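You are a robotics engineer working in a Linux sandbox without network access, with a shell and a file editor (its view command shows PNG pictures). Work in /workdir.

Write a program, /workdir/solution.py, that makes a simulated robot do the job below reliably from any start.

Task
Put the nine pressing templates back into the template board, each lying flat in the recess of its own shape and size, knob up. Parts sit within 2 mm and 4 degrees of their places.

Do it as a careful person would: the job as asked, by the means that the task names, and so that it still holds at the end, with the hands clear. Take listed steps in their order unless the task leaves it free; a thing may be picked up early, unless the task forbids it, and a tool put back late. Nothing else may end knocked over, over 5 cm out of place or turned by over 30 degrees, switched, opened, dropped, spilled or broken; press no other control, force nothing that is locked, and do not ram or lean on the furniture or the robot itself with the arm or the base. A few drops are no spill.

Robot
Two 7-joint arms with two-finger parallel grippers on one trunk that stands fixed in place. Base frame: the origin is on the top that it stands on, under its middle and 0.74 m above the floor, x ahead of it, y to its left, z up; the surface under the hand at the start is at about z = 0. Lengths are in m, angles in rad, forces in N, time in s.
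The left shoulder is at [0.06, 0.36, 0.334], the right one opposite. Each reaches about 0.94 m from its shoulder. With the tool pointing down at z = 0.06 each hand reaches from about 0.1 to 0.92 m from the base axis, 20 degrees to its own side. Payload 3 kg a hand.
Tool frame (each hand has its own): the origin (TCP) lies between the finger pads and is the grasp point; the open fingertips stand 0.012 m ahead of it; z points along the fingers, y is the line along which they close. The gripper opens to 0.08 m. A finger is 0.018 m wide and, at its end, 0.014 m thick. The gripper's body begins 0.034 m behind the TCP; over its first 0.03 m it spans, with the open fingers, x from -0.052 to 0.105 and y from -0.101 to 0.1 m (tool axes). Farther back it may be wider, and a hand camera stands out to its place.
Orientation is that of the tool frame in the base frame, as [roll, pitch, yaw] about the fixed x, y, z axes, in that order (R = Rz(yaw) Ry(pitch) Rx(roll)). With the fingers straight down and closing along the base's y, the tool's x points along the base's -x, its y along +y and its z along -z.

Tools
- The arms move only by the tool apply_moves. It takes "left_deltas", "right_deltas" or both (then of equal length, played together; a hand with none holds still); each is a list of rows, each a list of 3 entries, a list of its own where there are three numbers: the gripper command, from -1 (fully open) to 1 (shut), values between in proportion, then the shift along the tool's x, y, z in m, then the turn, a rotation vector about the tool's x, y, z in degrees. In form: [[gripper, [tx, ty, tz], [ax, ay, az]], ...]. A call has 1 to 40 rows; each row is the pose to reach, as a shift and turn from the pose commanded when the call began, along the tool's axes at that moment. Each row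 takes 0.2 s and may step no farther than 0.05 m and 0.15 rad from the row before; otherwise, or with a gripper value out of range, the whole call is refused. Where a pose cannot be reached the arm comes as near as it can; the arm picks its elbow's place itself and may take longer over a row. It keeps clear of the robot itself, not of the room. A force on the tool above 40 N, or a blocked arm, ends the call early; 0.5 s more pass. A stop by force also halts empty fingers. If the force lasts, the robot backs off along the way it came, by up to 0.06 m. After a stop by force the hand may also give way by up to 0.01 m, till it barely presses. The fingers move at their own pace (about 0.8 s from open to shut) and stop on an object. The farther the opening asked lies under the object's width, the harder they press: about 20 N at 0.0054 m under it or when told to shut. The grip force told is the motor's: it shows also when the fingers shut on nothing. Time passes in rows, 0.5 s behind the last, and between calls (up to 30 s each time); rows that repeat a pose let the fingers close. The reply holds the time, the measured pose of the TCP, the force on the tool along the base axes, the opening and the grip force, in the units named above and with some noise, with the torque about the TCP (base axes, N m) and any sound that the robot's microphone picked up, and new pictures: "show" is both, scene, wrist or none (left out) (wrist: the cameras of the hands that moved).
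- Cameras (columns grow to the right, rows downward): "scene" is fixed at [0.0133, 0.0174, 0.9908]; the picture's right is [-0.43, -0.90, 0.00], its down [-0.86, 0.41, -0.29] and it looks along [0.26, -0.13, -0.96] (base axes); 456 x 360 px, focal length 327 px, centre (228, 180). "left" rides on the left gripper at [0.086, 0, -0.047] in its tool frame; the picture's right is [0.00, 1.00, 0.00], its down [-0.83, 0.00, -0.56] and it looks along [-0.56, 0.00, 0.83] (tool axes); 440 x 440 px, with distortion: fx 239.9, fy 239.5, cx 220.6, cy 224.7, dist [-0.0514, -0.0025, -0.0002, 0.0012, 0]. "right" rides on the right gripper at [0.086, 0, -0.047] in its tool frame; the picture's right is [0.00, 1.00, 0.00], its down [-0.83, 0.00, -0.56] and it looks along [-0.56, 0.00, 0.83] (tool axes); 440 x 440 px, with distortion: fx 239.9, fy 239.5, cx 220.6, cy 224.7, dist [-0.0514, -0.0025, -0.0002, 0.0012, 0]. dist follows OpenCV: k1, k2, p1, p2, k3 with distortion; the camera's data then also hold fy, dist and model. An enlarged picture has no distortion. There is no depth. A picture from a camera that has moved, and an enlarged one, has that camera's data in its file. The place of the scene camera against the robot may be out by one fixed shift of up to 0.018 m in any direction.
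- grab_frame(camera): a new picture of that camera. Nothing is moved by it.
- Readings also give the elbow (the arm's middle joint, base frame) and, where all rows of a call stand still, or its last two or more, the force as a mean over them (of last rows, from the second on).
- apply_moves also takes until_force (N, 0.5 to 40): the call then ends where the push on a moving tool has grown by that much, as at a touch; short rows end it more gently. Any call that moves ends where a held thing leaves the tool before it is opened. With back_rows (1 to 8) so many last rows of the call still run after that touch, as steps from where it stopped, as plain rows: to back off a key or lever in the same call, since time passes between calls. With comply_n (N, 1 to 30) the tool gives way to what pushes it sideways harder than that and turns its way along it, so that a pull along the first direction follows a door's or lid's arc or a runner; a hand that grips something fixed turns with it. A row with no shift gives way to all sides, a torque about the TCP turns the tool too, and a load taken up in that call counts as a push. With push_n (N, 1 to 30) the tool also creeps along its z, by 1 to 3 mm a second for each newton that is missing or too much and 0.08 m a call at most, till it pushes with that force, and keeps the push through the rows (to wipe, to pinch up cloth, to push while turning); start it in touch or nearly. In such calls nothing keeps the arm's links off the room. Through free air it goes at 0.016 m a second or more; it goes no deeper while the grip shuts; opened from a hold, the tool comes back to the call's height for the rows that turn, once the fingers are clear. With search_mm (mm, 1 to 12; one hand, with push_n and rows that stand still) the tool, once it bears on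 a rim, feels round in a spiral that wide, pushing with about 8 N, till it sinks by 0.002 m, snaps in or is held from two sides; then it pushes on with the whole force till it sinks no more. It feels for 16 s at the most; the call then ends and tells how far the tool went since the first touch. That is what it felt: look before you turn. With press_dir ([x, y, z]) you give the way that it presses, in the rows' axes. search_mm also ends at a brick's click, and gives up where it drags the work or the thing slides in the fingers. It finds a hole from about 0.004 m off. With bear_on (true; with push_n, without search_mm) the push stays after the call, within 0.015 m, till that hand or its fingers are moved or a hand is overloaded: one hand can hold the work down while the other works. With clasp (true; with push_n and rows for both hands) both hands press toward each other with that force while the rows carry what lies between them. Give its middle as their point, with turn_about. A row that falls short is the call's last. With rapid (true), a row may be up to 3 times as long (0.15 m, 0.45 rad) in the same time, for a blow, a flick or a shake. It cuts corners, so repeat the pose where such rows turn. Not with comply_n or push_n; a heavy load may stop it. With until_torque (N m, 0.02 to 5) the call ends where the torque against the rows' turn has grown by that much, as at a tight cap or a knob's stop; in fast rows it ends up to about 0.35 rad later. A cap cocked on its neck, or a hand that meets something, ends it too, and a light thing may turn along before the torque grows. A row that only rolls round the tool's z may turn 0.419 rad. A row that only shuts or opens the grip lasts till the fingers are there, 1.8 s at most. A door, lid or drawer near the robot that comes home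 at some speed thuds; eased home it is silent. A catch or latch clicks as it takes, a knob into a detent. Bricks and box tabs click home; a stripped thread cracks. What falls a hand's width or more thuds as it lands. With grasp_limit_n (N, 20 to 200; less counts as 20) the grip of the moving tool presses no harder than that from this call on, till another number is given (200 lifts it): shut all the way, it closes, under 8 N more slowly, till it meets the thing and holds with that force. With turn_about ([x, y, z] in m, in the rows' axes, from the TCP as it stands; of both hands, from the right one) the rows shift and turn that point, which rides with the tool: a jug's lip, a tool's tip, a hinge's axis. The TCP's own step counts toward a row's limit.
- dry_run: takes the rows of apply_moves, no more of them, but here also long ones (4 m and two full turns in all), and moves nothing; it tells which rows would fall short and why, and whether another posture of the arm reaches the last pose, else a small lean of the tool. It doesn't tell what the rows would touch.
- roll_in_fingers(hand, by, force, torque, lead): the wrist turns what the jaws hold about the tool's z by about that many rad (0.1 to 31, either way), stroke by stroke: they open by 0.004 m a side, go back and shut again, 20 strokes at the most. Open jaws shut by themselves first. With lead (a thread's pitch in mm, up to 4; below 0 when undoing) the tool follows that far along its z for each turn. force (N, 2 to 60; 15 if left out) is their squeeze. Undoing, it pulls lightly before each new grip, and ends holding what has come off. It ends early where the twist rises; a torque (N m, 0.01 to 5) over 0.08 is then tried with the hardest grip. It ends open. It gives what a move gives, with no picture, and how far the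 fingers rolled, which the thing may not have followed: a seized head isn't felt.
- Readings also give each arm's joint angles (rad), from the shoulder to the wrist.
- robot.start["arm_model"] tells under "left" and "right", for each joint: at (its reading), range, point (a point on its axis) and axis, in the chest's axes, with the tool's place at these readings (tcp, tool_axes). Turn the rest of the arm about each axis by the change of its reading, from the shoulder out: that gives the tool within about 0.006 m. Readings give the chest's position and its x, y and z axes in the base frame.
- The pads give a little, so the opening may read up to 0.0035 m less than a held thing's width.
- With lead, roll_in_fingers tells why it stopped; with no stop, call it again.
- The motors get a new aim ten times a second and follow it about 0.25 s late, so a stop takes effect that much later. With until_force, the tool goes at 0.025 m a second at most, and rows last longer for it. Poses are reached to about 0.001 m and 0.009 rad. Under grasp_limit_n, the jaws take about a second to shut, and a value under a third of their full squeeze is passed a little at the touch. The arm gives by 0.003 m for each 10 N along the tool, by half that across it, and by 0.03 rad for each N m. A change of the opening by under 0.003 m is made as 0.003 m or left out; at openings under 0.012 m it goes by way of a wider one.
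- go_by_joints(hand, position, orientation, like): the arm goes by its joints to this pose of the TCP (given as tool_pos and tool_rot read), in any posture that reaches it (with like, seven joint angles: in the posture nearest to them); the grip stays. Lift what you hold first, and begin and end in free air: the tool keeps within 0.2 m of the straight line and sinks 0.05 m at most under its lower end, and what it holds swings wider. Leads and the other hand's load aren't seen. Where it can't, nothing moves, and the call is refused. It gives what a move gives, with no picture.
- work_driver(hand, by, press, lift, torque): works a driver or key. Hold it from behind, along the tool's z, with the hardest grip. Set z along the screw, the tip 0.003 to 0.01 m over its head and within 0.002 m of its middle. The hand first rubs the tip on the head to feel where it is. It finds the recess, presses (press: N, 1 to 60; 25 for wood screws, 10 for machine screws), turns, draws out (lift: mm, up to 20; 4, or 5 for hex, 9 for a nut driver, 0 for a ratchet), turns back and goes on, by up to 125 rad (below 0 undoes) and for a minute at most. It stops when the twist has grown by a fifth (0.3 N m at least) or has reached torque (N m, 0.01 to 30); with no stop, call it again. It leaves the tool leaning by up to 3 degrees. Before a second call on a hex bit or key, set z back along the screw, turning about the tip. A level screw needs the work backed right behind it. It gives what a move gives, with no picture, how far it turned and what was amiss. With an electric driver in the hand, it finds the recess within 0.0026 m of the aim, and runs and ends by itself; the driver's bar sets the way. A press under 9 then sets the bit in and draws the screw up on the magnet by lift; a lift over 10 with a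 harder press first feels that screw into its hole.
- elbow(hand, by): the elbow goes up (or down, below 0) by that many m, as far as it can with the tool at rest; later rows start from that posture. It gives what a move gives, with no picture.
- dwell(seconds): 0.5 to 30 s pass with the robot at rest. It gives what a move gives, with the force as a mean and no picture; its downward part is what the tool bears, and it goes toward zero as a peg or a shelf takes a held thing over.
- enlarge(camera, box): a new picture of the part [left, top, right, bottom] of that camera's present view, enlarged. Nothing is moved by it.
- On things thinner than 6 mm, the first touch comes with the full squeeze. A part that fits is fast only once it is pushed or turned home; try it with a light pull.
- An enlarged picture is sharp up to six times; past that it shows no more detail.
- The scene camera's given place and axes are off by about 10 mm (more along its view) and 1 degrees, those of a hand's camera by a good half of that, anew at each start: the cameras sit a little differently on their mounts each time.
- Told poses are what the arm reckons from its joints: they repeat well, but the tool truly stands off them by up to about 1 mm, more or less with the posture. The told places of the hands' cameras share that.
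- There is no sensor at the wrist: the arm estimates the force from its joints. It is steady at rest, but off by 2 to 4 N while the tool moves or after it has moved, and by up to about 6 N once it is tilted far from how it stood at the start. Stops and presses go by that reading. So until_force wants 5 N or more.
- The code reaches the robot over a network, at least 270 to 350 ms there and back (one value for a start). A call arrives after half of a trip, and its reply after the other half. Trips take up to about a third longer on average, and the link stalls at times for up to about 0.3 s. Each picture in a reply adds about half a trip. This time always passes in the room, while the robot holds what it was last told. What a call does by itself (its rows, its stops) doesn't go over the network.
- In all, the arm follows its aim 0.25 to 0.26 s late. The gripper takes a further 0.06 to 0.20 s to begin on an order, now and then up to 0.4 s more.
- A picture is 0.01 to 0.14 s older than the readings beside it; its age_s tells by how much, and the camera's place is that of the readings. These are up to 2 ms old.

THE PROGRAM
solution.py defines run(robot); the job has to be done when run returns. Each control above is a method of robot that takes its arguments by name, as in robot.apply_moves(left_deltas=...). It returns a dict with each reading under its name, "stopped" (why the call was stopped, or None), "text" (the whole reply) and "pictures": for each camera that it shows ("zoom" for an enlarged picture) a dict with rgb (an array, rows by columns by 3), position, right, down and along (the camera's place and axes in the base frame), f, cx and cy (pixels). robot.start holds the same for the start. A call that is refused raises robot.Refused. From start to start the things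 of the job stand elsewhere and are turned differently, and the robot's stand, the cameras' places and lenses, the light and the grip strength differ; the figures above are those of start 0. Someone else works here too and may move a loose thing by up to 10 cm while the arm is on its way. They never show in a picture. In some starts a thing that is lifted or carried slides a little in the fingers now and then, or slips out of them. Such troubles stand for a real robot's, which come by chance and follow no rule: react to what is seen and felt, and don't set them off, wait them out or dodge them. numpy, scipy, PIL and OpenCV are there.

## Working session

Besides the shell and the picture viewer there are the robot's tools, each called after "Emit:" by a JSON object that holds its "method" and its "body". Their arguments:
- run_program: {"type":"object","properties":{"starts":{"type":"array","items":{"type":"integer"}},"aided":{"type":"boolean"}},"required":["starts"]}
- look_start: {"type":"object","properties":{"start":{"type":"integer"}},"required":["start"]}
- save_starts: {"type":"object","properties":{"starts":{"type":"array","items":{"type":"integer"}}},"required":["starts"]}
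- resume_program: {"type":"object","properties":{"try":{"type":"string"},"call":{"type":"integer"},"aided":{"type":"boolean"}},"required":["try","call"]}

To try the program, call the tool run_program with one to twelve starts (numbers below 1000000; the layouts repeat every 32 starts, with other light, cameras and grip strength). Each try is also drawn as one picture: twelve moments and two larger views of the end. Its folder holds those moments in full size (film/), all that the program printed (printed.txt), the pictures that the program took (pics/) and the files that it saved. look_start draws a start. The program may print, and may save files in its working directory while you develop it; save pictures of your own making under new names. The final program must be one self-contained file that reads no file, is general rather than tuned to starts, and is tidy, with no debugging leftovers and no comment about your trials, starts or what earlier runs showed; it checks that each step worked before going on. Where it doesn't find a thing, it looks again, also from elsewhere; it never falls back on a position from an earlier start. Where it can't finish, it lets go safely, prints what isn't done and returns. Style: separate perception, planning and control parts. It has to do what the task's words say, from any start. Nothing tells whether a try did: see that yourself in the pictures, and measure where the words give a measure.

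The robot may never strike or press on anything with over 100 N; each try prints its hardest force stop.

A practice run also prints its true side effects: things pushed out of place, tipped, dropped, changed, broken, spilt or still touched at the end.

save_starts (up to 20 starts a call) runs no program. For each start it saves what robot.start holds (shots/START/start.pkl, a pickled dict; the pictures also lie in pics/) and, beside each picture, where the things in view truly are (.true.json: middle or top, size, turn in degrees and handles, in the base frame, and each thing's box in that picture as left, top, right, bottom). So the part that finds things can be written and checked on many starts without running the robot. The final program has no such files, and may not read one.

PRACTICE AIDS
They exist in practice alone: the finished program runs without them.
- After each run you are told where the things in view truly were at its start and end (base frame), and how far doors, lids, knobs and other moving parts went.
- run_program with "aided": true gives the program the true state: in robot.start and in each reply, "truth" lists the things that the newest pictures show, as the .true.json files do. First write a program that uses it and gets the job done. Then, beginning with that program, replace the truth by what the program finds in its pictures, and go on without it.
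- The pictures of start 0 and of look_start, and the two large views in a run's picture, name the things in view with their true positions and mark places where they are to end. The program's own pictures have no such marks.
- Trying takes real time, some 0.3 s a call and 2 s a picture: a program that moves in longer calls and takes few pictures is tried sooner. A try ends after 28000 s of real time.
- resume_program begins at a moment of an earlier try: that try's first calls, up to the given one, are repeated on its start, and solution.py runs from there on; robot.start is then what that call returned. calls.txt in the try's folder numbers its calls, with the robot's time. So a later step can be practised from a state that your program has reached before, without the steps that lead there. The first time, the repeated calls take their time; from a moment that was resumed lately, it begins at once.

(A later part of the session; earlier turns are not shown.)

```bash
cd /workdir && wc -l parts/* && cat parts/10_head.py parts/20_perception.py
```

```text
  195 parts/10_head.py
  499 parts/20_perception.py
  171 parts/30_survey.py
  498 parts/40_planning.py
  151 parts/50_control.py
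  542 parts/60_job.py
 2056 total
"""Put the nine pressing templates into their recesses in the template board.

Parts of this file:
  shapes      what the templates, the board and the hand look like
  perception  pictures -> poses of board and templates, camera mounts, heights
  planning    kinematics, clearances, grasps and routes
  control     the robot's calls
  the job     survey, pick, insert, check

Poses are 4 x 4 matrices in the base frame; lengths are in metres.
"""
import itertools
import math
from dataclasses import dataclass
from functools import partial

import cv2
import numpy as np
from scipy import ndimage
from scipy.optimize import least_squares
from scipy.sparse.csgraph import dijkstra
from scipy.spatial.distance import cdist
from scipy.spatial.transform import Rotation

HANDS = ("right", "left")


# ---------------------------------------------------------------------------
# Shapes
# ---------------------------------------------------------------------------

def make_pose(rotation=None, position=(0.0, 0.0, 0.0)):
    pose = np.eye(4)
    if rotation is not None:
        pose[:3, :3] = rotation
    pose[:3, 3] = position
    return pose


def rot_z(angle):
    angle = np.asarray(angle, float)
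    c, s, o = np.cos(angle), np.sin(angle), np.zeros_like(angle)
    return np.stack([c, -s, o, s, c, o, o, o, o + 1], -1).reshape(angle.shape + (3, 3))


def rot_y(angle):
    angle = np.asarray(angle, float)
    c, s, o = np.cos(angle), np.sin(angle), np.zeros_like(angle)
    return np.stack([c, o, s, o, o + 1, o, -s, o, c], -1).reshape(angle.shape + (3, 3))


def flat_pose(x, y, z, yaw):
    return make_pose(rot_z(yaw), (x, y, z))


def from_step(step):
    """Pose of a six-vector: shift, then rotation vector."""
    return make_pose(Rotation.from_rotvec(step[3:]).as_matrix(), step[:3])


def to_step(pose):
    return np.r_[pose[:3, 3], Rotation.from_matrix(pose[:3, :3]).as_rotvec()]


def inverse(pose):
    return make_pose(pose[:3, :3].T, -pose[:3, :3].T @ pose[:3, 3])


def moved(pose, points):
    return np.asarray(points, float) @ pose[:3, :3].T + pose[:3, 3]


def raised(pose, height):
    return make_pose(None, (0.0, 0.0, height)) @ pose


def yaw_of(pose):
    return math.atan2(pose[1, 0], pose[0, 0])


def levelled(pose, z):
    return flat_pose(*pose[:2, 3], z, yaw_of(pose))


def tilt_of(pose):
    return math.acos(np.clip(pose[2, 2], -1.0, 1.0))


def is_near(pose, other, distance, angle):
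    step = to_step(inverse(pose) @ other)
    return np.linalg.norm(step[:3]) < distance and np.linalg.norm(step[3:]) < angle


def wrapped(angle):
    return (angle + np.pi) % (2 * np.pi) - np.pi


def at_height(points, z):
    points = np.asarray(points, float)
    return np.c_[points, np.broadcast_to(z, len(points))]


def circle(radius, count=16):
    angles = np.arange(count) * 2 * np.pi / count
    return radius * np.c_[np.cos(angles), np.sin(angles)]


def box_corners(xs, ys, zs):
    return np.array([(x, y, z) for x in xs for y in ys for z in zs], float)


def border_samples(polygon, spacing):
    """Points along an anticlockwise polygon, clear of its corners, and their outward normals."""
    points, normals = [], []
    for start, end in zip(polygon, np.roll(polygon, -1, 0)):
        length = np.linalg.norm(end - start)
        along = (end - start) / length
        steps = np.linspace(0.002, length - 0.002, max(2, int(length / spacing)))
        points.append(start + steps[:, None] * along)
        normals.append(np.tile((along[1], -along[0]), (len(steps), 1)))
    return np.concatenate(points), np.concatenate(normals)


PLATE_THICKNESS = 0.004
KNOB_TOP = 0.024
KNOB_RADIUS = 0.008
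BOARD_HEIGHT = 0.019
BOARD_OUTLINE = np.array([(-0.136, -0.115), (0.136, -0.115), (0.136, 0.115), (-0.136, 0.115)])
RECESS_DEPTH = 0.0045
# A recess wall from rim to felt: (distance outside the plate's outline, depth).
RECESS_WALL = np.array([(0.0015, 0.0), (0.00062, 0.0009), (0.00062, 0.0045)])
WOOD_TINT = np.array([0.115, 0.30])


@dataclass(eq=False)
class Template:
    """A plate with a knob. Its frame lies under the knob, on the plate's underside."""
    name: str
    outline: np.ndarray   # anticlockwise, seen from above
    seat: np.ndarray      # its pose in the board's frame, whose origin is the middle of the top
    tint: np.ndarray      # colour against a grey ground; zero for the black one

    @property
    def is_black(self):
        return not self.tint.any()

    def plate_corners(self):
        return np.r_[at_height(self.outline, 0.0), at_height(self.outline, PLATE_THICKNESS)]


def define_template(name, column, row, tint, outline_mm):
    seat = flat_pose(0.088 * column, 0.074 * row, -RECESS_DEPTH, 0.0)
    return Template(name, np.array(outline_mm) / 1000, seat, np.array(tint, float))


TEMPLATES = [
    define_template("small pocket", -1, 1, (0.10, 0.70),
                    [(-20, 22), (-20, -12.2), (0, -22), (20, -12.2), (20, 22)]),
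    define_template("medium pocket", 0, 1, (-0.17, -0.45),
                    [(-23.5, 25.5), (-23.5, -14.1), (0, -25.5), (23.5, -14.1), (23.5, 25.5)]),
    define_template("large pocket", 1, 1, (0.27, 0.02),
                    [(-27, 29), (-27, -16), (0, -29), (27, -16), (27, 29)]),
    define_template("red collar", -1, 0, (0.52, 0.32),
                    [(-33, 19), (-33, 3), (-12, -13), (35, -21), (22, 19)]),
    define_template("round pocket", 0, 0, (-0.42, -0.27),
                    [(-26, 26), (-26, -11), (-22, -21), (-12, -26), (12, -26), (22, -21),
                     (26, -11), (26, 26)]),
    define_template("green collar", 1, 0, (-0.29, 0.18),
                    [(-22, 19), (-35, -21), (12, -13), (33, 3), (33, 19)]),
    define_template("cuff", -1, -1, (0.0, 0.0),
                    [(-36, 16), (-36, -8), (-28, -16), (28, -16), (36, -8), (36, 16)]),
    define_template("placket", 0, -1, (0.33, 0.50),
                    [(-36, 12), (-36, -12), (26, -12), (37, 0), (26, 12)]),
    define_template("flap", 1, -1, (0.15, -0.29),
                    [(-32, 16), (-32, -5), (0, -18), (32, -5), (32, 16)]),
]
KNOB_POINTS = np.r_[at_height(circle(KNOB_RADIUS), PLATE_THICKNESS),
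                    at_height(circle(KNOB_RADIUS), KNOB_TOP)]

FINGERTIP = 0.012
# The hand camera in the tool frame; its axes are the picture's right, its down and its view.
HAND_CAMERA = make_pose(np.array([[0, 1, 0], [-0.828, 0, -0.5607], [-0.5607, 0, 0.828]]).T,
                        (0.0858, 0.0, -0.0476))


def gripper_solids(opening):
    """Convex point sets in the tool frame that hold what the hand camera sees of the hand."""
    solids = [box_corners((-0.03, 0.021), (-0.1, 0.1), (-0.038, -0.036))]
    for side in (-1, 1):
        inner = opening / 2
        pad = box_corners((-0.009, 0.009), side * (inner + np.array([0.0, 0.014])),
                          (-0.009, FINGERTIP - 0.001))
        root = box_corners((-0.011, 0.011), side * (inner + np.array([0.006, 0.034])), (-0.036,))
        solids += [pad, np.r_[pad[pad[:, 2] < 0], root]]
    return solids


# ---------------------------------------------------------------------------
# Perception: pictures and colours
# ---------------------------------------------------------------------------

TINT_AXES = np.array([[1, -1, 0], [1, 1, -2], [1, 1, 1]]).T / np.array([2 ** 0.5, 6 ** 0.5, 3])


def tints(rgb):
    """Two log-colour components, which shade leaves alone, and the log-lightness."""
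    return np.log(rgb + 8.0) @ TINT_AXES


def find_grey(rgb_pictures):
    """The tint that grey things have in a camera."""
    colours = np.concatenate([tints(rgb[::3, ::3].reshape(-1, 3)) for rgb in rgb_pictures])
    colours = colours[(colours[:, 2] > 4.2) & (colours[:, 2] < 5.4), :2]
    grey = np.array([0.015, 0.045])
    for radius in (0.15, 0.10, 0.06, 0.04):
        near = colours[np.linalg.norm(colours - grey, axis=1) < radius]
        if len(near) > 20:
            grey = np.median(near, 0)
    return np.r_[grey, 0.0]


def ramp(values, low, high):
    return np.clip((values - low) / (high - low), 0.0, 1.0)


def hue_likeness(colours, tint, spread):
    """How far colours share a tint's hue and have at least a good part of its strength."""
    strength = np.linalg.norm(tint)
    along = colours[..., :2] @ tint / strength
    across = colours[..., :2] @ np.array([-tint[1], tint[0]]) / strength
    width = spread * (0.3 + np.abs(along))
    return np.exp(-0.5 * (across / width) ** 2) * ramp(along / strength, 0.35, 0.7)


def black_likeness(colours, lightness):
    """How far colours are neutral and no lighter than the given log-lightness."""
    neutral = 1 - ramp(np.linalg.norm(colours[..., :2], axis=-1), 0.10, 0.22)
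    return neutral * (1 - ramp(colours[..., 2] - lightness, 0.12, 0.40))


@dataclass
class Grid:
    """A patch of the table as an array: rows run along x, columns along y."""
    corner: np.ndarray
    cell: float
    shape: tuple

    @classmethod
    def around(cls, centre, reach, cell):
        reach = np.broadcast_to(reach, 2)
        return cls(np.asarray(centre[:2]) - reach, cell, tuple(int(2 * r / cell) + 1 for r in reach))

    def points(self):
        return np.moveaxis(np.indices(self.shape), 0, -1) * self.cell + self.corner

    def place(self, index):
        return self.corner + np.asarray(index) * self.cell

    def index(self, points):
        return (np.asarray(points)[..., :2] - self.corner) / self.cell


class View:
    """A picture without distortion, its camera's pose, and what the hand hides in it."""

    def __init__(self, picture, tool=None, opening=None):
        self.rgb = cv2.GaussianBlur(np.asarray(picture["rgb"], np.float32), (0, 0), 0.6)
        axes = np.c_[picture["right"], picture["down"], picture["along"]]
        self.told_pose = make_pose(Rotation.from_matrix(axes).as_matrix(), picture["position"])
        self.pose = self.told_pose
        self.focal = float(picture["f"])
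        self.centre = np.array([picture["cx"], picture["cy"]]) - 0.5
        self.size = np.array(self.rgb.shape[1::-1])
        self.grey = np.zeros(3)
        self.hidden = np.zeros(self.rgb.shape[:2], np.uint8)
        self.tool, self.opening = tool, opening

    @property
    def position(self):
        return self.pose[:3, 3]

    def local(self, points):
        return (np.asarray(points, float) - self.position) @ self.pose[:3, :3]

    def project(self, points):
        local = self.local(points)
        return local[..., :2] / np.maximum(local[..., 2:], 1e-3) * self.focal + self.centre

    def rays(self, pixels):
        flat = (pixels - self.centre) / self.focal
        return np.concatenate([flat, np.ones_like(flat[..., :1])], -1) @ self.pose[:3, :3].T

    def pixels_per_metre(self, point):
        return self.focal / max(self.local(point)[2], 0.02)

    def silhouette(self, solids, margin):
        """Mask of convex solids, grown by a margin in metres."""
        mask = np.zeros_like(self.hidden)
        for points in solids:
            if self.local(points)[:, 2].min() < 0.003:
                continue
            hull = cv2.convexHull(np.round(self.project(points)).astype(np.int32))
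            cv2.fillConvexPoly(mask, hull, 1)
            width = 2 * margin * self.pixels_per_metre(points.mean(0))
            cv2.polylines(mask, [hull], True, 1, int(np.clip(width, 1, 200)))
        return mask

    def shows(self, pixels, covered=None):
        """Which pixels lie in the picture and are not hidden."""
        hidden = self.hidden if covered is None else self.hidden | covered
        inside = ((pixels >= 3) & (pixels < self.size - 4)).all(-1)
        index = np.where(inside[..., None], pixels + 0.5, 0).astype(int)
        return inside & (hidden[index[..., 1], index[..., 0]] == 0)

    def sample(self, pixels):
        """Colours at a two-dimensional array of pixels."""
        return cv2.remap(self.rgb, np.clip(pixels, -9, 9999).astype(np.float32), None,
                         cv2.INTER_LINEAR, borderMode=cv2.BORDER_REPLICATE)

    def colours(self, rgb):
        return tints(rgb) - self.grey

    def median_colour(self, points, covered=None):
        pixels = self.project(points)
        pixels = pixels[self.shows(pixels, covered)]
        if len(pixels) < 4:
            return None
        return np.median(self.colours(self.sample(pixels[None])[0]), 0)

    def from_above(self, grid, z):
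        """The colours of a level plane on a grid, and where the picture shows it."""
        points = np.dstack([grid.points(), np.full(grid.shape, z)])
        pixels = self.project(points)
        return self.colours(self.sample(pixels)), self.shows(pixels)


# ---------------------------------------------------------------------------
# Perception: fitting a shape to its edges
# ---------------------------------------------------------------------------

@dataclass
class Fit:
    pose: np.ndarray
    support: float            # share of the visible outline that has an edge where it should
    count: int                # number of such edge points
    information: np.ndarray   # inverse covariance of a step from the pose

    def spread(self):
        """Standard deviations of the pose's shift and turn along its own axes."""
        return np.sqrt(np.diag(np.linalg.inv(self.information)))


class TemplateModel:
    """The outline of a plate, as the border of its colour."""

    def __init__(self, template, sunk=False):
        self.template, self.sunk = template, sunk
        self.darkening = sunk and not template.is_black
        self.points, self.normals = border_samples(template.outline, 0.0015)
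        self.inner = at_height(np.r_[self.points - 0.002 * self.normals,
                                     self.points - 0.004 * self.normals], PLATE_THICKNESS)

    def outline(self, view, pose):
        """Points of the outline, their normals, and the inner edge of the side seen there."""
        eye = moved(inverse(pose), view.position)
        side_seen = (((eye[:2] - self.points) * self.normals).sum(1) > 0) & (not self.sunk)
        return (at_height(self.points, ~side_seen * PLATE_THICKNESS), self.normals,
                at_height(self.points, PLATE_THICKNESS))

    def covered(self, view, pose):
        return view.silhouette([moved(pose, KNOB_POINTS)], 0.0015)

    def colour(self, view, pose):
        """The colour inside the outline, if it is this template's."""
        colour = view.median_colour(moved(pose, self.inner), self.covered(view, pose))
        if colour is None:
            return None
        if self.template.is_black:
            return colour if np.linalg.norm(colour[:2]) < 0.15 else None
        return colour if hue_likeness(colour, self.template.tint, 0.14) > 0.3 else None

    def likeness(self, view, pose):
        colour = self.colour(view, pose)
        if self.template.is_black:
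            lightness = 4.2 if colour is None else colour[2]
< truncated lines 394-413 >
..., 3], 0.0025)
                self.walls = np.r_[self.walls, points]
                self.wall_normals = np.r_[self.wall_normals, normals]

    def outline(self, view, pose):
        eye = moved(inverse(pose), view.position)
        side_seen = ((eye[:2] - self.rim) * self.rim_normals).sum(1) > 0
        slope = ((eye[:2] - self.walls) * self.wall_normals).sum(1) / eye[2]
        level = RECESS_WALL[np.argmin(RECESS_WALL[:, 0] + slope[:, None] * RECESS_WALL[:, 1], 1)]
        walls = at_height(self.walls + level[:, :1] * self.wall_normals, -level[:, 1])
        points = np.r_[at_height(self.rim, side_seen * -BOARD_HEIGHT), walls]
        return points, np.r_[self.rim_normals, -self.wall_normals], points

    def covered(self, view, pose):
        knobs = [moved(pose @ template.seat, KNOB_POINTS) for template in self.filled]
        return view.silhouette(knobs + self.loose, 0.002)

    def likeness(self, view, pose):
        return lambda colours: hue_likeness(colours, WOOD_TINT, 0.13)


def find_edges(view, outer, inner, normals, reach, likeness, darkening):
    """Along each normal, the offset in pixels at which a colour ends (nan where it doesn't).
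    A side face of any colour may lie between the `inner` pixels and the `outer` ones.
    With `darkening` the colour ends at a dark gap, whatever hue that has."""
    offsets = np.arange(-reach - 3.0, reach + 3.01, 0.5)
    along = normals[:, None, ::-1] * (1, -1)

    def profile(pixels):
        lines = pixels[:, None] + offsets[:, None] * normals[:, None]
        rgb = sum(view.sample(lines + k * along) for k in (-1.2, 0.0, 1.2)) / 3
        return rgb, likeness(view.colours(rgb)), rgb[:, 7:-3] - rgb[:, 3:-7]

    (rgb, outside, outer_step), (_, inside, inner_step) = profile(outer), profile(inner)
    outer_change, inner_change = np.linalg.norm((outer_step, inner_step), axis=-1)
    change = outer_change + inner_change
    border = inside[:, :-10] - outside[:, 10:]
    if darkening:
        border = inside[:, :-10] * ((outer_step * rgb[:, :-10] ** 2).sum(-1) < 0)
    peak = (change[:, 1:-1] >= change[:, :-2]) & (change[:, 1:-1] >= change[:, 2:])
    usable = peak & (border[:, 1:-1] > 0.3) & (change[:, 1:-1] > 9.0)
    strength = np.log1p(outer_change / 3) + 0.7 * np.log1p(inner_change / 3)
    nearness = 1 - 0.3 * (offsets[6:-6] / max(reach, 1.0)) ** 2
    score = usable * (np.sqrt(np.abs(border)) * strength)[:, 1:-1] * nearness
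    best = score.argmax(1) + 1
    rows = np.arange(len(best))
    before, top, after = (change[rows, best + k] for k in (-1, 0, 1))
    fine = np.clip(0.5 * (after - before) / np.maximum(2 * top - before - after, 1e-6), -1, 1)
    return np.where(score.max(1) > 0, offsets[best + 5] + 0.5 * fine, np.nan)


def measure_outline(model, view, pose, reach):
    """Visible outline points of a model, their picture normals and the edges found for them."""
    points, normals, inner = model.outline(view, pose)
    pixels, inner = view.project(moved(pose, points)), view.project(moved(pose, inner))
    covered = model.covered(view, pose)
    shown = view.shows(pixels, covered) & view.shows(inner, covered)
    if not shown.any():
        return np.zeros((0, 3)), np.zeros((0, 2)), np.zeros((0, 2))
    points, normals, pixels = points[shown], at_height(normals[shown], 0.0), pixels[shown]
    outward = view.project(moved(pose, points + 1e-4 * normals)) - pixels
    along = view.project(moved(pose, points + 1e-4 * np.cross(normals, (0, 0, 1)))) - pixels
    across = along[:, ::-1] * (1, -1) / np.linalg.norm(along, axis=1, keepdims=True)
    across *= np.sign((across * outward).sum(1, keepdims=True))
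    scale = np.median([view.pixels_per_metre(p) for p in moved(pose, points[::8])])
    offsets = find_edges(view, pixels, inner[shown], across, round(np.clip(reach * scale, 2, 60)),
                         model.likeness(view, pose), model.darkening)
    return points, across, pixels + offsets[:, None] * across


def edge_errors(view, pose, points, across, edges):
    """Distances in pixels from outline points to their edges, and their change with the pose."""
    local = view.local(moved(pose, points))
    errors = ((edges - view.project(moved(pose, points))) * across).sum(1)
    pull = np.c_[across, -(across * local[:, :2]).sum(1) / local[:, 2]] * view.focal / local[:, 2:]
    pull = pull @ view.pose[:3, :3].T @ pose[:3, :3]
    return errors, np.c_[pull, np.cross(points, pull)]


EDGE_NOISE = 1.5   # pixels; generous, since neighbouring edge points err together


def stiffness_of(leeway, frame):
    """The inverse covariance of a step whose parts in another frame have the given spreads."""
    turn, shift = frame[:3, :3], frame[:3, 3]
    into_frame = np.block([[turn, np.cross(shift, turn.T).T], [np.zeros((3, 3)), turn]])
    return into_frame.T @ np.diag(1 / np.square(leeway)) @ into_frame


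def fit_pose(model, views, guess, leeway, reaches, frame=np.eye(4)):
    """Fit a model to its edges. `leeway` is how far each part of the guess may be off: shift and
    turn in axes in which the model has the pose `frame`. `reaches` tells how far to search for
    the edges in successive rounds."""
    stiffness = stiffness_of(leeway, frame)
    pose, information, hits, total = guess, stiffness, 0, 0
    for reach in reaches:
        outlines = [measure_outline(model, view, pose, reach) for view in views]
        total = sum(len(points) for points, _, _ in outlines)
        for _ in range(5):
            information, hits = stiffness.copy(), 0
            pull = -stiffness @ to_step(inverse(guess) @ pose)
            for view, (points, across, edges) in zip(views, outlines):
                found = ~np.isnan(edges[:, 0])
                errors, slopes = edge_errors(view, pose, points[found], across[found], edges[found])
                scale = view.pixels_per_metre(pose[:3, 3])
                weights = (1 + (errors / max(0.8, 0.3 * reach * scale)) ** 2) ** -2 / EDGE_NOISE ** 2
                information += slopes.T @ (slopes * weights[:, None])
                pull += slopes.T @ (errors * weights)
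                hits += int((np.abs(errors) < max(1.0, 0.0005 * scale)).sum())
            pose = pose @ from_step(np.linalg.solve(information, pull))
    return Fit(pose, hits / max(total, 1), hits, information)


FLAT = np.array([0.03, 0.03, 0.001, 0.002, 0.002, 0.5])
LYING = np.array([0.03, 0.03, 0.003, 0.02, 0.02, 0.5])
NUDGED = np.array([0.01, 0.01, 0.002, 0.004, 0.004, 0.05])
FREE = np.array([0.03, 0.03, 0.03, 0.3, 0.3, 0.5])
WIDE_SEARCH = (0.008, 0.005, 0.003, 0.0015, 0.0008, 0.0008)
CLOSE_SEARCH = (0.003, 0.0015, 0.0008, 0.0008)


# ---------------------------------------------------------------------------
# Perception: finding the board and the templates
# ---------------------------------------------------------------------------

def turned_patterns(paint, radius, cell, count):
    """A pattern drawn at `count` yaws. `paint(canvas, to_pixels)` draws it."""
    half = int(radius / cell) + 1
    for yaw in np.arange(count) * 2 * np.pi / count:
        def to_pixels(polygon, turn=rot_z(yaw)[:2, :2]):
            return np.round((polygon @ turn.T / cell + half)[:, ::-1] * 16).astype(np.int32)
        canvas = np.zeros((2 * half + 1, 2 * half + 1), np.float32)
        paint(canvas, to_pixels)
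        yield yaw, canvas / np.abs(canvas).sum()


def best_matches(evidence, patterns):
    """For each cell the best score among the patterns centred there, and that pattern's yaw."""
    scores = np.full(evidence.shape, -1.0, np.float32)
    yaws = np.zeros(evidence.shape)
    for yaw, pattern in patterns:
        score = cv2.filter2D(evidence.astype(np.float32), -1, pattern,
                             borderType=cv2.BORDER_CONSTANT)
        yaws[score > scores] = yaw
        scores = np.maximum(scores, score)
    return scores, yaws


def paint_board(canvas, to_pixels):
    cv2.fillConvexPoly(canvas, to_pixels(BOARD_OUTLINE * 1.13), -1.0, shift=4)
    cv2.fillConvexPoly(canvas, to_pixels(BOARD_OUTLINE), 1.0, shift=4)
    for template in TEMPLATES:
        cv2.fillConvexPoly(canvas, to_pixels(template.outline + template.seat[:2, 3]), -2.0, shift=4)


def search_board(model, view, grid):
    """Find the board anywhere on a grid; all six parts of its pose are fitted."""
    colours, shown = view.from_above(grid, BOARD_HEIGHT)
    evidence = (2 * hue_likeness(colours, WOOD_TINT, 0.15) - 1) * shown
    scores, yaws = best_matches(evidence, turned_patterns(paint_board, 0.205, grid.cell, 90))
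    index = np.unravel_index(scores.argmax(), scores.shape)
    guess = flat_pose(*grid.place(index), BOARD_HEIGHT, yaws[index])
    fit = fit_pose(model, [view], guess, (0.03, 0.03, 0.02, 0.03, 0.03, 0.2),
                   (0.012,) + WIDE_SEARCH)
    return fit if scores[index] > 0.1 and fit.support > 0.45 and fit.count > 60 else None


def plate_evidence(template, colours, cell):
    """How much each cell of a view from above looks like this template's plate."""
    if not template.is_black:
        return hue_likeness(colours, template.tint, 0.12)
    size = int(0.05 / cell) | 1
    lightness = cv2.GaussianBlur(colours[..., 2].astype(np.float32), (0, 0), 1.0)
    ground = ndimage.grey_closing(ndimage.grey_opening(lightness, size // 2), size)
    return black_likeness(colours, ground - 0.65)


def has_knob(model, view, pose):
    """Whether a pale knob is seen on a plate of the template's colour."""
    plate = model.colour(view, pose)
    top, neck = (view.median_colour(moved(pose, at_height(circle(0.003), z)))
                 for z in (KNOB_TOP, 2 * PLATE_THICKNESS))
    if plate is None or top is None or neck is None or np.linalg.norm(top[:2]) > 0.2:
        return False
    if model.template.is_black:
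        return top[2] > plate[2] + 0.45 and neck[2] > plate[2] + 0.15
    return top[2] > plate[2] - 0.15


def nearest_views(views, point, count):
    """The views that show a point and its surroundings largest."""
    around = point + at_height(circle(0.03, 6), 0.0)
    showing = [view for view in views if view.shows(view.project(around)).sum() >= 4]
    return sorted(showing, key=lambda view: np.linalg.norm(view.position - point) / view.focal)[:count]


def is_template(model, views, fit):
    """Whether a fit has the outline, the colour and the knob of its template."""
    return (fit.support > 0.55 and fit.count > 25
            and any(has_knob(model, view, fit.pose) for view in views))


def search_template(template, views, grid, z):
    """Fits of a template lying about flat at about height z anywhere on a grid."""
    likeness, shown = 0.0, 0
    for view in views:
        colours, in_view = view.from_above(grid, z + PLATE_THICKNESS)
        likeness, shown = likeness + plate_evidence(template, colours, grid.cell) * in_view, shown + in_view
    likeness, shown = likeness / np.maximum(shown, 1), shown > 0
    size = int(0.04 / grid.cell)
    density = cv2.blur(likeness, (size, size))
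    peaks = np.argwhere((density > 0.15) & (density == ndimage.maximum_filter(density, size)))

    def paint(canvas, to_pixels):
        outline = to_pixels(template.outline)
        cv2.polylines(canvas, [outline], True, -1.0, size // 2, shift=4)
        cv2.fillConvexPoly(canvas, outline, 1.5, shift=4)
        cv2.fillConvexPoly(canvas, to_pixels(circle(0.01)), 0.0, shift=4)

    patterns = list(turned_patterns(paint, 0.054, grid.cell, 60))
    evidence, half, guesses = (2 * likeness - 1) * shown, int(0.07 / grid.cell), []
    for peak in sorted(peaks, key=lambda peak: -density[tuple(peak)])[:30]:
        low = np.maximum(peak - half, 0)
        patch = evidence[low[0]:peak[0] + half + 1, low[1]:peak[1] + half + 1]
        for first in range(0, len(patterns), 10):
            scores, yaws = best_matches(patch, patterns[first:first + 10])
            index = np.unravel_index(scores.argmax(), scores.shape)
            guesses.append((scores[index], flat_pose(*grid.place(low + index), z, yaws[index])))

    model, fits, tried = TemplateModel(template), [], []
    for score, guess in sorted(guesses, key=lambda option: -option[0]):
        near = nearest_views(views, guess[:3, 3], 2)
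        if (score > 0.3 and len(tried) < 12 and any(model.colour(view, guess) is not None for view in near)
                and not any(is_near(guess, other, 0.006, 0.25) for other in tried)):
            tried.append(guess)
            fit = fit_pose(model, near, guess, LYING, WIDE_SEARCH[1:])
            if is_template(model, near, fit):
                fits.append(fit)
    return fits


def refit_template(template, views, guess):
    """The pose of a loose template near a guess: level, unless it is seen not to be."""
    model = TemplateModel(template)
    fit = fit_pose(model, views, guess, FREE, WIDE_SEARCH)
    level = levelled(fit.pose, fit.pose[2, 3])
    flat = fit_pose(model, views, level, FLAT + (0, 0, 0.01, 0, 0, 0), CLOSE_SEARCH)
    if tilt_of(fit.pose) < 0.04 or flat.support > fit.support - 0.03:
        fit = flat
    return fit if is_template(model, views, fit) else None


# How far a held template may be off, in the tool's axes: the pads keep it centred and square.
STEADY_GRIP = np.array([0.0008, 0.0007, 0.0012, 0.01, 0.015, 0.03])
SLIPPED_GRIP = np.array([0.003, 0.001, 0.004, 0.025, 0.2, 0.4])


def fit_grip(template, view, grip):
    """The fit of a held template whose pose in the tool frame was last `grip`."""
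    model, guess = TemplateModel(template), view.tool @ grip
    steady = fit_pose(model, [view], guess, STEADY_GRIP, CLOSE_SEARCH, grip)
    if steady.support > 0.95:
        return steady
    slips = [(0, 0, drop, 0, pitch, turn) for drop, pitch, turn in
             ((0, 0, 0), (0.004, 0, 0), (0, -0.2, 0), (0, 0.2, 0), (0, 0, -0.3), (0, 0, 0.3))]
    slipped = max((fit_pose(model, [view], view.tool @ from_step(slip) @ grip, SLIPPED_GRIP,
                            WIDE_SEARCH, grip) for slip in np.array(slips)),
                  key=lambda fit: fit.count * fit.support)
    return slipped if slipped.support > steady.support + 0.08 else steady


SEAT_PLAY = np.array([0.001, 0.001, 0.0007, 0.005, 0.005, 0.02])
SEAT_LEEWAY = np.array([0.003, 0.003, 0.003, 0.06, 0.06, 0.1])


def fit_seated(template, views, board):
    """The fit of a template that lies in its recess, if it is seen there."""
    seat, model = board @ template.seat, TemplateModel(template, sunk=True)
    fit = fit_pose(model, views, seat, SEAT_PLAY, CLOSE_SEARCH[1:])
    return fit if is_template(model, views, fit) and is_near(fit.pose, seat, 0.002, 0.04) else None


def is_seated(template, view, board):
    """Whether a close picture shows a template lying level in its recess."""
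    fit = fit_seated(template, [view], board)
    if fit is None or fit.support < (0.6 if template.is_black else 0.8):
        return False
    free = fit_pose(TemplateModel(template, sunk=True), [view], fit.pose, SEAT_LEEWAY,
                    CLOSE_SEARCH[1:])
    return tilt_of(inverse(board) @ free.pose) < 0.04
```

```bash
cd /workdir && sed -n 195,222p parts/20_perception.py; cat parts/30_survey.py parts/50_control.py
```

```text
class BoardModel:
    """The board's outline and its empty recesses, as the border of the wood."""
    darkening = False

    def __init__(self, filled=(), loose=()):
        """`loose` holds (template, pose) of those that may hide a part of the board."""
        self.loose = [moved(pose, points) for template, pose in loose
                      for points in (template.plate_corners(), KNOB_POINTS)]
        self.rim, self.rim_normals = border_samples(BOARD_OUTLINE, 0.005)
        self.filled = list(filled)
        self.walls, self.wall_normals = np.zeros((0, 2)), np.zeros((0, 2))
        for template in TEMPLATES:
            if template not in self.filled:
                points, normals = border_samples(template.outline + template.seat[:2, 3], 0.0025)
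                self.walls = np.r_[self.walls, points]
                self.wall_normals = np.r_[self.wall_normals, normals]

    def outline(self, view, pose):
        eye = moved(inverse(pose), view.position)
        side_seen = ((eye[:2] - self.rim) * self.rim_normals).sum(1) > 0
        slope = ((eye[:2] - self.walls) * self.wall_normals).sum(1) / eye[2]
        level = RECESS_WALL[np.argmin(RECESS_WALL[:, 0] + slope[:, None] * RECESS_WALL[:, 1], 1)]
        walls = at_height(self.walls + level[:, :1] * self.wall_normals, -level[:, 1])
        points = np.r_[at_height(self.rim, side_seen * -BOARD_HEIGHT), walls]
        return points, np.r_[self.rim_normals, -self.wall_normals], points



# ---------------------------------------------------------------------------
# Perception: a hand camera's mount
# ---------------------------------------------------------------------------

MOUNT_LEEWAY = np.array([0.006, 0.006, 0.006, 0.012, 0.012, 0.012])
ARM_NOISE = np.array([0.0004, 0.0004, 0.0004, 0.0012, 0.0012, 0.0012])


def calibrate_mount(sightings):
    """A camera's true pose in the frame that it is told to have, and the board's pose.
    `sightings` holds (view, free fit of the board in that view)."""
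    seen = [(view.told_pose, inverse(fit.pose) @ view.pose, np.linalg.cholesky(fit.information).T)
            for view, fit in sightings]
    first = sightings[0][1].pose

    def unpack(values):
        mount = from_step(values[:6] * MOUNT_LEEWAY)
        board = flat_pose(*(first[:2, 3] + 0.1 * values[6:8]), BOARD_HEIGHT + 0.001 * values[8],
                          yaw_of(first) + values[9])
        return mount, board, values[10:].reshape(-1, 6) * ARM_NOISE

    def errors(values):
        mount, board, slips = unpack(values)
        misfits = [weights @ to_step(camera @ inverse(told @ mount @ from_step(slip)) @ board)
                   for (told, camera, weights), slip in zip(seen, slips)]
        return np.concatenate(misfits + [values])

    solution = least_squares(errors, np.zeros(10 + 6 * len(seen)), loss="soft_l1", f_scale=2.0)
    return unpack(solution.x)[:2]


# ---------------------------------------------------------------------------
# Perception: the heights of the things around
# ---------------------------------------------------------------------------

ROOM_GRID = Grid.around((0.35, -0.1), (0.65, 1.0), 0.01)
UNSEEN_HEIGHT = 0.28


def near_shoulders(grid):
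    return np.hypot(grid.points()[..., 0] - 0.06, np.abs(grid.points()[..., 1]) - 0.36) < 0.22


def plane_warp(view, partner, z):
    """The homography from one view's pixels to another's by way of a level plane."""
    pixels = np.array([(0, 0), (1, 0), (1, 1), (0, 1)]) * 100.0 + view.centre - 50
    rays = view.rays(pixels)
    points = view.position + rays * (z - view.position[2]) / rays[:, 2:]
    return cv2.getPerspectiveTransform(pixels.astype(np.float32),
                                       partner.project(points).astype(np.float32))


def stereo_heights(view, partners):
    """For each pixel the height at which it best matches nearby views; nan where that is unsure."""
    def window(values):
        return cv2.blur(values, (7, 7))

    def shades(source):
        return np.log(source.rgb.mean(2) + 20.0) - 4.5

    def blocked(source):
        return cv2.dilate(np.pad(source.hidden[1:-1, 1:-1], 1, constant_values=1), np.ones((9, 9)))

    def warped(image, warp, outside):
        return cv2.warpPerspective(image, warp, tuple(view.size), borderValue=outside,
                                   flags=cv2.INTER_LINEAR | cv2.WARP_INVERSE_MAP)

    own = shades(view)
    mean = window(own)
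    contrast = np.sqrt(np.maximum(window(own * own) - mean * mean, 1e-5))
    others = [(partner, shades(partner), blocked(partner)) for partner in partners]
    nearness = np.linspace(1 / 1.5, 1 / 0.13, 120)
    scores = np.empty((len(nearness),) + own.shape, np.float32)
    for score, z in zip(scores, view.position[2] - 1 / nearness):
        score[:] = 1.0
        for partner, image, unusable in others:
            warp = plane_warp(view, partner, z)
            other = warped(image, warp, 0.0)
            other_mean = window(other)
            other_contrast = np.sqrt(np.maximum(window(other * other) - other_mean ** 2, 1e-5))
            match = ((window(own * other) - mean * other_mean)
                     / (0.5 * (contrast ** 2 + other_contrast ** 2)))
            np.minimum(score, np.where(warped(unusable, warp, 1), -1.0, match), out=score)

    best = scores.argmax(0).clip(1, len(nearness) - 2)[None]
    before, top, after = (np.take_along_axis(scores, best + k, 0)[0] for k in (-1, 0, 1))
    steps = best[0] + np.clip(0.5 * (after - before) / np.maximum(2 * top - before - after, 1e-6),
                              -1, 1)
    for k in range(-4, 5):
        np.put_along_axis(scores, (best + k).clip(0, len(nearness) - 1), -1.0, 0)
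    sure = ((top > 0.7) & (1 - scores.max(0) > 2.0 * (1 - top) + 0.03) & (contrast > 0.025)
            & (np.minimum(before, after) > 0) & (blocked(view) == 0))
    steps = np.where(sure, 8 * steps, -1).astype(np.int16)
    steps = cv2.filterSpeckles(steps, -1, 40, 8)[0]
    heights = view.position[2] - 1 / np.interp(steps / 8, np.arange(len(nearness)), nearness)
    return np.where(steps >= 0, heights, np.nan)


def disc(radius):
    return cv2.getStructuringElement(cv2.MORPH_ELLIPSE, (2 * radius + 1,) * 2)


def map_heights(stereo_views, is_known):
    """Heights on ROOM_GRID from (view, its stereo heights). `is_known` tells the points that
    belong to things modelled otherwise. What no view shows counts as high."""
    measured = np.zeros(ROOM_GRID.shape, np.float32)
    seen = near_shoulders(ROOM_GRID)
    ground = np.dstack([ROOM_GRID.points(), np.zeros(ROOM_GRID.shape)])
    for view, heights in stereo_views:
        pixels = np.argwhere(np.nan_to_num(heights) > 0.02)
        rays = view.rays(pixels[:, ::-1].astype(float))
        depths = (heights[tuple(pixels.T)] - view.position[2]) / rays[:, 2]
        points = view.position + rays * depths[:, None]
        index = np.round(ROOM_GRID.index(points)).astype(int)
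        keep = ((index >= 0) & (index < ROOM_GRID.shape)).all(1) & ~is_known(points)
        counts, tops = np.zeros(ROOM_GRID.shape), np.zeros_like(measured)
        np.add.at(counts, tuple(index[keep].T), 1)
        np.maximum.at(tops, tuple(index[keep].T), points[keep, 2])
        measured = np.maximum(measured, tops * (counts >= 4))
        tall = np.zeros_like(view.hidden)
        tall[tuple(pixels[keep & (points[:, 2] > 0.04)].T)] = 1
        seen |= view.shows(view.project(ground), cv2.morphologyEx(tall, cv2.MORPH_CLOSE, disc(20)))

    patches, _ = ndimage.label(measured > 0, np.ones((3, 3)))
    measured[np.bincount(patches.ravel())[patches] < 4] = 0.0
    measured = cv2.morphologyEx(measured, cv2.MORPH_CLOSE, disc(2))
    unseen = cv2.morphologyEx((~seen & (measured == 0)).astype(np.uint8), cv2.MORPH_OPEN, disc(4))
    return np.maximum(unseen * UNSEEN_HEIGHT, extend_slopes(measured))


def steep_plane(places, tops):
    """The steep plane z = (x, y, 1) . plane that most cells lie on, and which of them do."""
    picks = np.random.default_rng(0).integers(len(tops), size=(400, 3))
    planes = (np.linalg.pinv(places[picks]) @ tops[picks, None])[..., 0]
    steepness = np.hypot(planes[:, 0], planes[:, 1])
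    on = (np.abs(planes @ places.T - tops) < 0.014) & ((steepness > 0.9) & (steepness < 3))[:, None]
    on = on[on.sum(1).argmax()]
    return np.linalg.lstsq(places[on], tops[on], rcond=None)[0], on


def extend_slopes(heights):
    """Continue large slanted faces, whose upper parts stereo tends to miss, up and to the back."""
    cells = np.dstack([ROOM_GRID.points(), np.ones(ROOM_GRID.shape)])
    patches, count = ndimage.label(heights > 0.03)
    extended = heights
    for patch in (patches == label for label in range(1, count + 1)):
        if patch.sum() < 25 or heights[patch].max() < 0.09:
            continue
        plane, on = steep_plane(cells[patch], heights[patch])
        face = cells[patch][on]
        if on.sum() >= 20 and np.ptp(face @ plane) > 0.05 and face.mean(0)[:2] @ plane[:2] > 0:
            sideways = np.array([-plane[1], plane[0], 0.0])
            low, high = np.percentile(face @ sideways, (1, 99))
            within = (cells @ sideways >= low) & (cells @ sideways <= high)
            extended = np.maximum(extended, within * np.clip(cells @ plane, 0.0, UNSEEN_HEIGHT))
    return extended


def map_bare_table(views, grid, samples):
    """Which cells of a grid look like the table does at some sample points."""
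    colours, shown = zip(*(view.from_above(grid, 0.0) for view in views))
    masked = np.ma.masked_array(colours, ~np.array(shown)[..., None].repeat(3, -1))
    colours = np.ma.median(masked, 0).filled(0.0)
    index = np.round(grid.index(samples)).astype(int).clip(0, np.array(grid.shape) - 1)
    table = np.median(colours[tuple(index.T)], 0)
    lightness = colours[..., 2].astype(np.float32)
    smooth = cv2.morphologyEx(lightness, cv2.MORPH_GRADIENT, disc(1)) < 0.15
    return (smooth & (np.linalg.norm(colours[..., :2] - table[:2], axis=-1) < 0.06)
            & (np.abs(lightness - table[2]) < 0.6))


# ---------------------------------------------------------------------------
# Control
# ---------------------------------------------------------------------------

FULL_OPENING = 0.08
KNOB_OPENING = 0.038
TOUCH_FORCE = 8.0


class Setback(Exception):
    """A step didn't work out."""


class Balk(Setback):
    """The robot can't make a move from the posture chosen."""


class Impasse(Setback):
    """Trying again at once wouldn't help."""


class Arms:
    """The robot's moves and its latest readings."""

    def __init__(self, robot):
        self.robot, self.readings = robot, robot.start
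        self.grips = dict.fromkeys(HANDS, -1.0)

    def call(self, name, **arguments):
        """Returns why the call was stopped, if it was."""
        try:
            self.readings = getattr(self.robot, name)(**arguments)
        except self.robot.Refused as refusal:
            raise Balk(f"{name} was refused: {refusal}") from None
        return self.readings["stopped"]

    def tool(self, hand):
        rotation = Rotation.from_euler("xyz", self.readings[hand + "_tool_rot"]).as_matrix()
        return make_pose(rotation, self.readings[hand + "_tool_pos"])

    def joints(self, hand):
        return np.array(self.readings[hand + "_joint angles"], float)

    def opening(self, hand):
        return float(self.readings[hand + "_gripper_width"])

    def holds_knob(self, hand):
        return KNOB_RADIUS < self.opening(hand) < 2 * KNOB_RADIUS + 0.003

    def row(self, hand, step):
        return [self.grips[hand], step[:3].tolist(), np.degrees(step[3:]).tolist()]

    def rows(self, hand, targets, pace):
        rows, start = [], np.zeros(6)
        for target in targets:
            end = to_step(inverse(self.tool(hand)) @ target)
            shift, turn = np.linalg.norm((end - start).reshape(2, 3), axis=1)
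            count = int(np.clip(np.ceil(max(shift / pace, turn / 0.1)), 1, 38 // len(targets)))
            rows += [self.row(hand, step) for step in np.linspace(start, end, count + 1)[1:]]
            start = end
        return rows

    def can_reach(self, hand, targets):
        rows = [self.row(hand, to_step(inverse(self.tool(hand)) @ target)) for target in targets]
        try:
            return "every row is in reach" in self.robot.dry_run(**{hand + "_deltas": rows})["text"]
        except self.robot.Refused:
            return False

    def move(self, hand, *targets, pace=0.015, **options):
        """Straight moves, by `pace` metres a row. Returns why they were stopped, if they were."""
        rows = self.rows(hand, targets, pace)
        return self.call("apply_moves", **{hand + "_deltas": rows + rows[-1:]}, show="none",
                         **options)

    def move_exactly(self, hand, target):
        """A straight move through free air, with corrections of what is left over."""
        for _ in range(4):
            stopped = self.move(hand, target)
            if stopped:
                raise Setback(f"the move was stopped: {stopped}")
            if is_near(self.tool(hand), target, 0.0004, 0.006):
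                return
        if not is_near(self.tool(hand), target, 0.0015, 0.02):
            raise Balk("the hand didn't get to its place")

    def swing(self, hand, joints):
        """A move in joint space."""
        pose = tool_pose(hand, joints)
        stopped = self.call("go_by_joints", hand=hand, position=pose[:3, 3].tolist(),
                            orientation=Rotation.from_matrix(pose[:3, :3]).as_euler("xyz").tolist(),
                            like=joints.tolist())
        if stopped:
            raise Setback(f"the move was stopped: {stopped}")

    def set_opening(self, hand, opening):
        grip = 1 - 2 * opening / FULL_OPENING
        if grip != self.grips[hand]:
            self.grips[hand] = grip
            self.call("apply_moves", **{hand + "_deltas": [self.row(hand, np.zeros(6))]},
                      show="none")

    def rest(self):
        self.call("dwell", seconds=0.6)


class Cameras:
    """The robot's pictures, as views with what is known of each camera applied."""

    def __init__(self, arms):
        self.arms = arms
        self.mounts = {}
        self.whole_pictures = {camera: [] for camera in HANDS}
        self.greys = {camera: np.zeros(3) for camera in HANDS}

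    def scene(self):
        view = View(self.arms.robot.grab_frame(camera="scene")["pictures"]["scene"])
        view.grey = find_grey([view.rgb])
        return view

    def shoot(self, hand, centre=None, radius=None):
        """A hand camera's whole picture, or the part that shows a ball about a point."""
        self.arms.rest()
        box = self.box(hand, centre, radius)
        picture = self.arms.robot.enlarge(camera=hand, box=box)["pictures"]["zoom"]
        view = View(picture, self.arms.tool(hand), self.arms.opening(hand))
        if centre is None and hand not in self.mounts:
            self.whole_pictures[hand].append(view.rgb)
            self.greys[hand] = find_grey(self.whole_pictures[hand])
        return self.adjusted(hand, view)

    def box(self, hand, centre, radius):
        lens = self.arms.robot.start["pictures"][hand]
        size = np.array(lens["rgb"].shape[1::-1])
        if centre is None:
            return [0, 0, *size.tolist()]
        camera = self.arms.tool(hand) @ HAND_CAMERA @ self.mounts.get(hand, np.eye(4))
        local = moved(inverse(camera), centre)
        scale = lens["f"] / max(local[2], 0.02)
        half = int(np.clip(radius * scale, size.min() / 12 + 1, size.min() / 2))
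        middle = np.clip(local[:2] * scale + (lens["cx"], lens["cy"]), half, size - half).astype(int)
        return np.r_[middle - half, middle + half].tolist()

    def adjusted(self, hand, view):
        view.pose = view.told_pose @ self.mounts.get(hand, np.eye(4))
        view.grey = self.greys[hand]
        solids = [moved(view.tool, points) for points in gripper_solids(view.opening)]
        view.hidden = view.silhouette(solids, 0.0012 if hand in self.mounts else 0.007)
        return view
```

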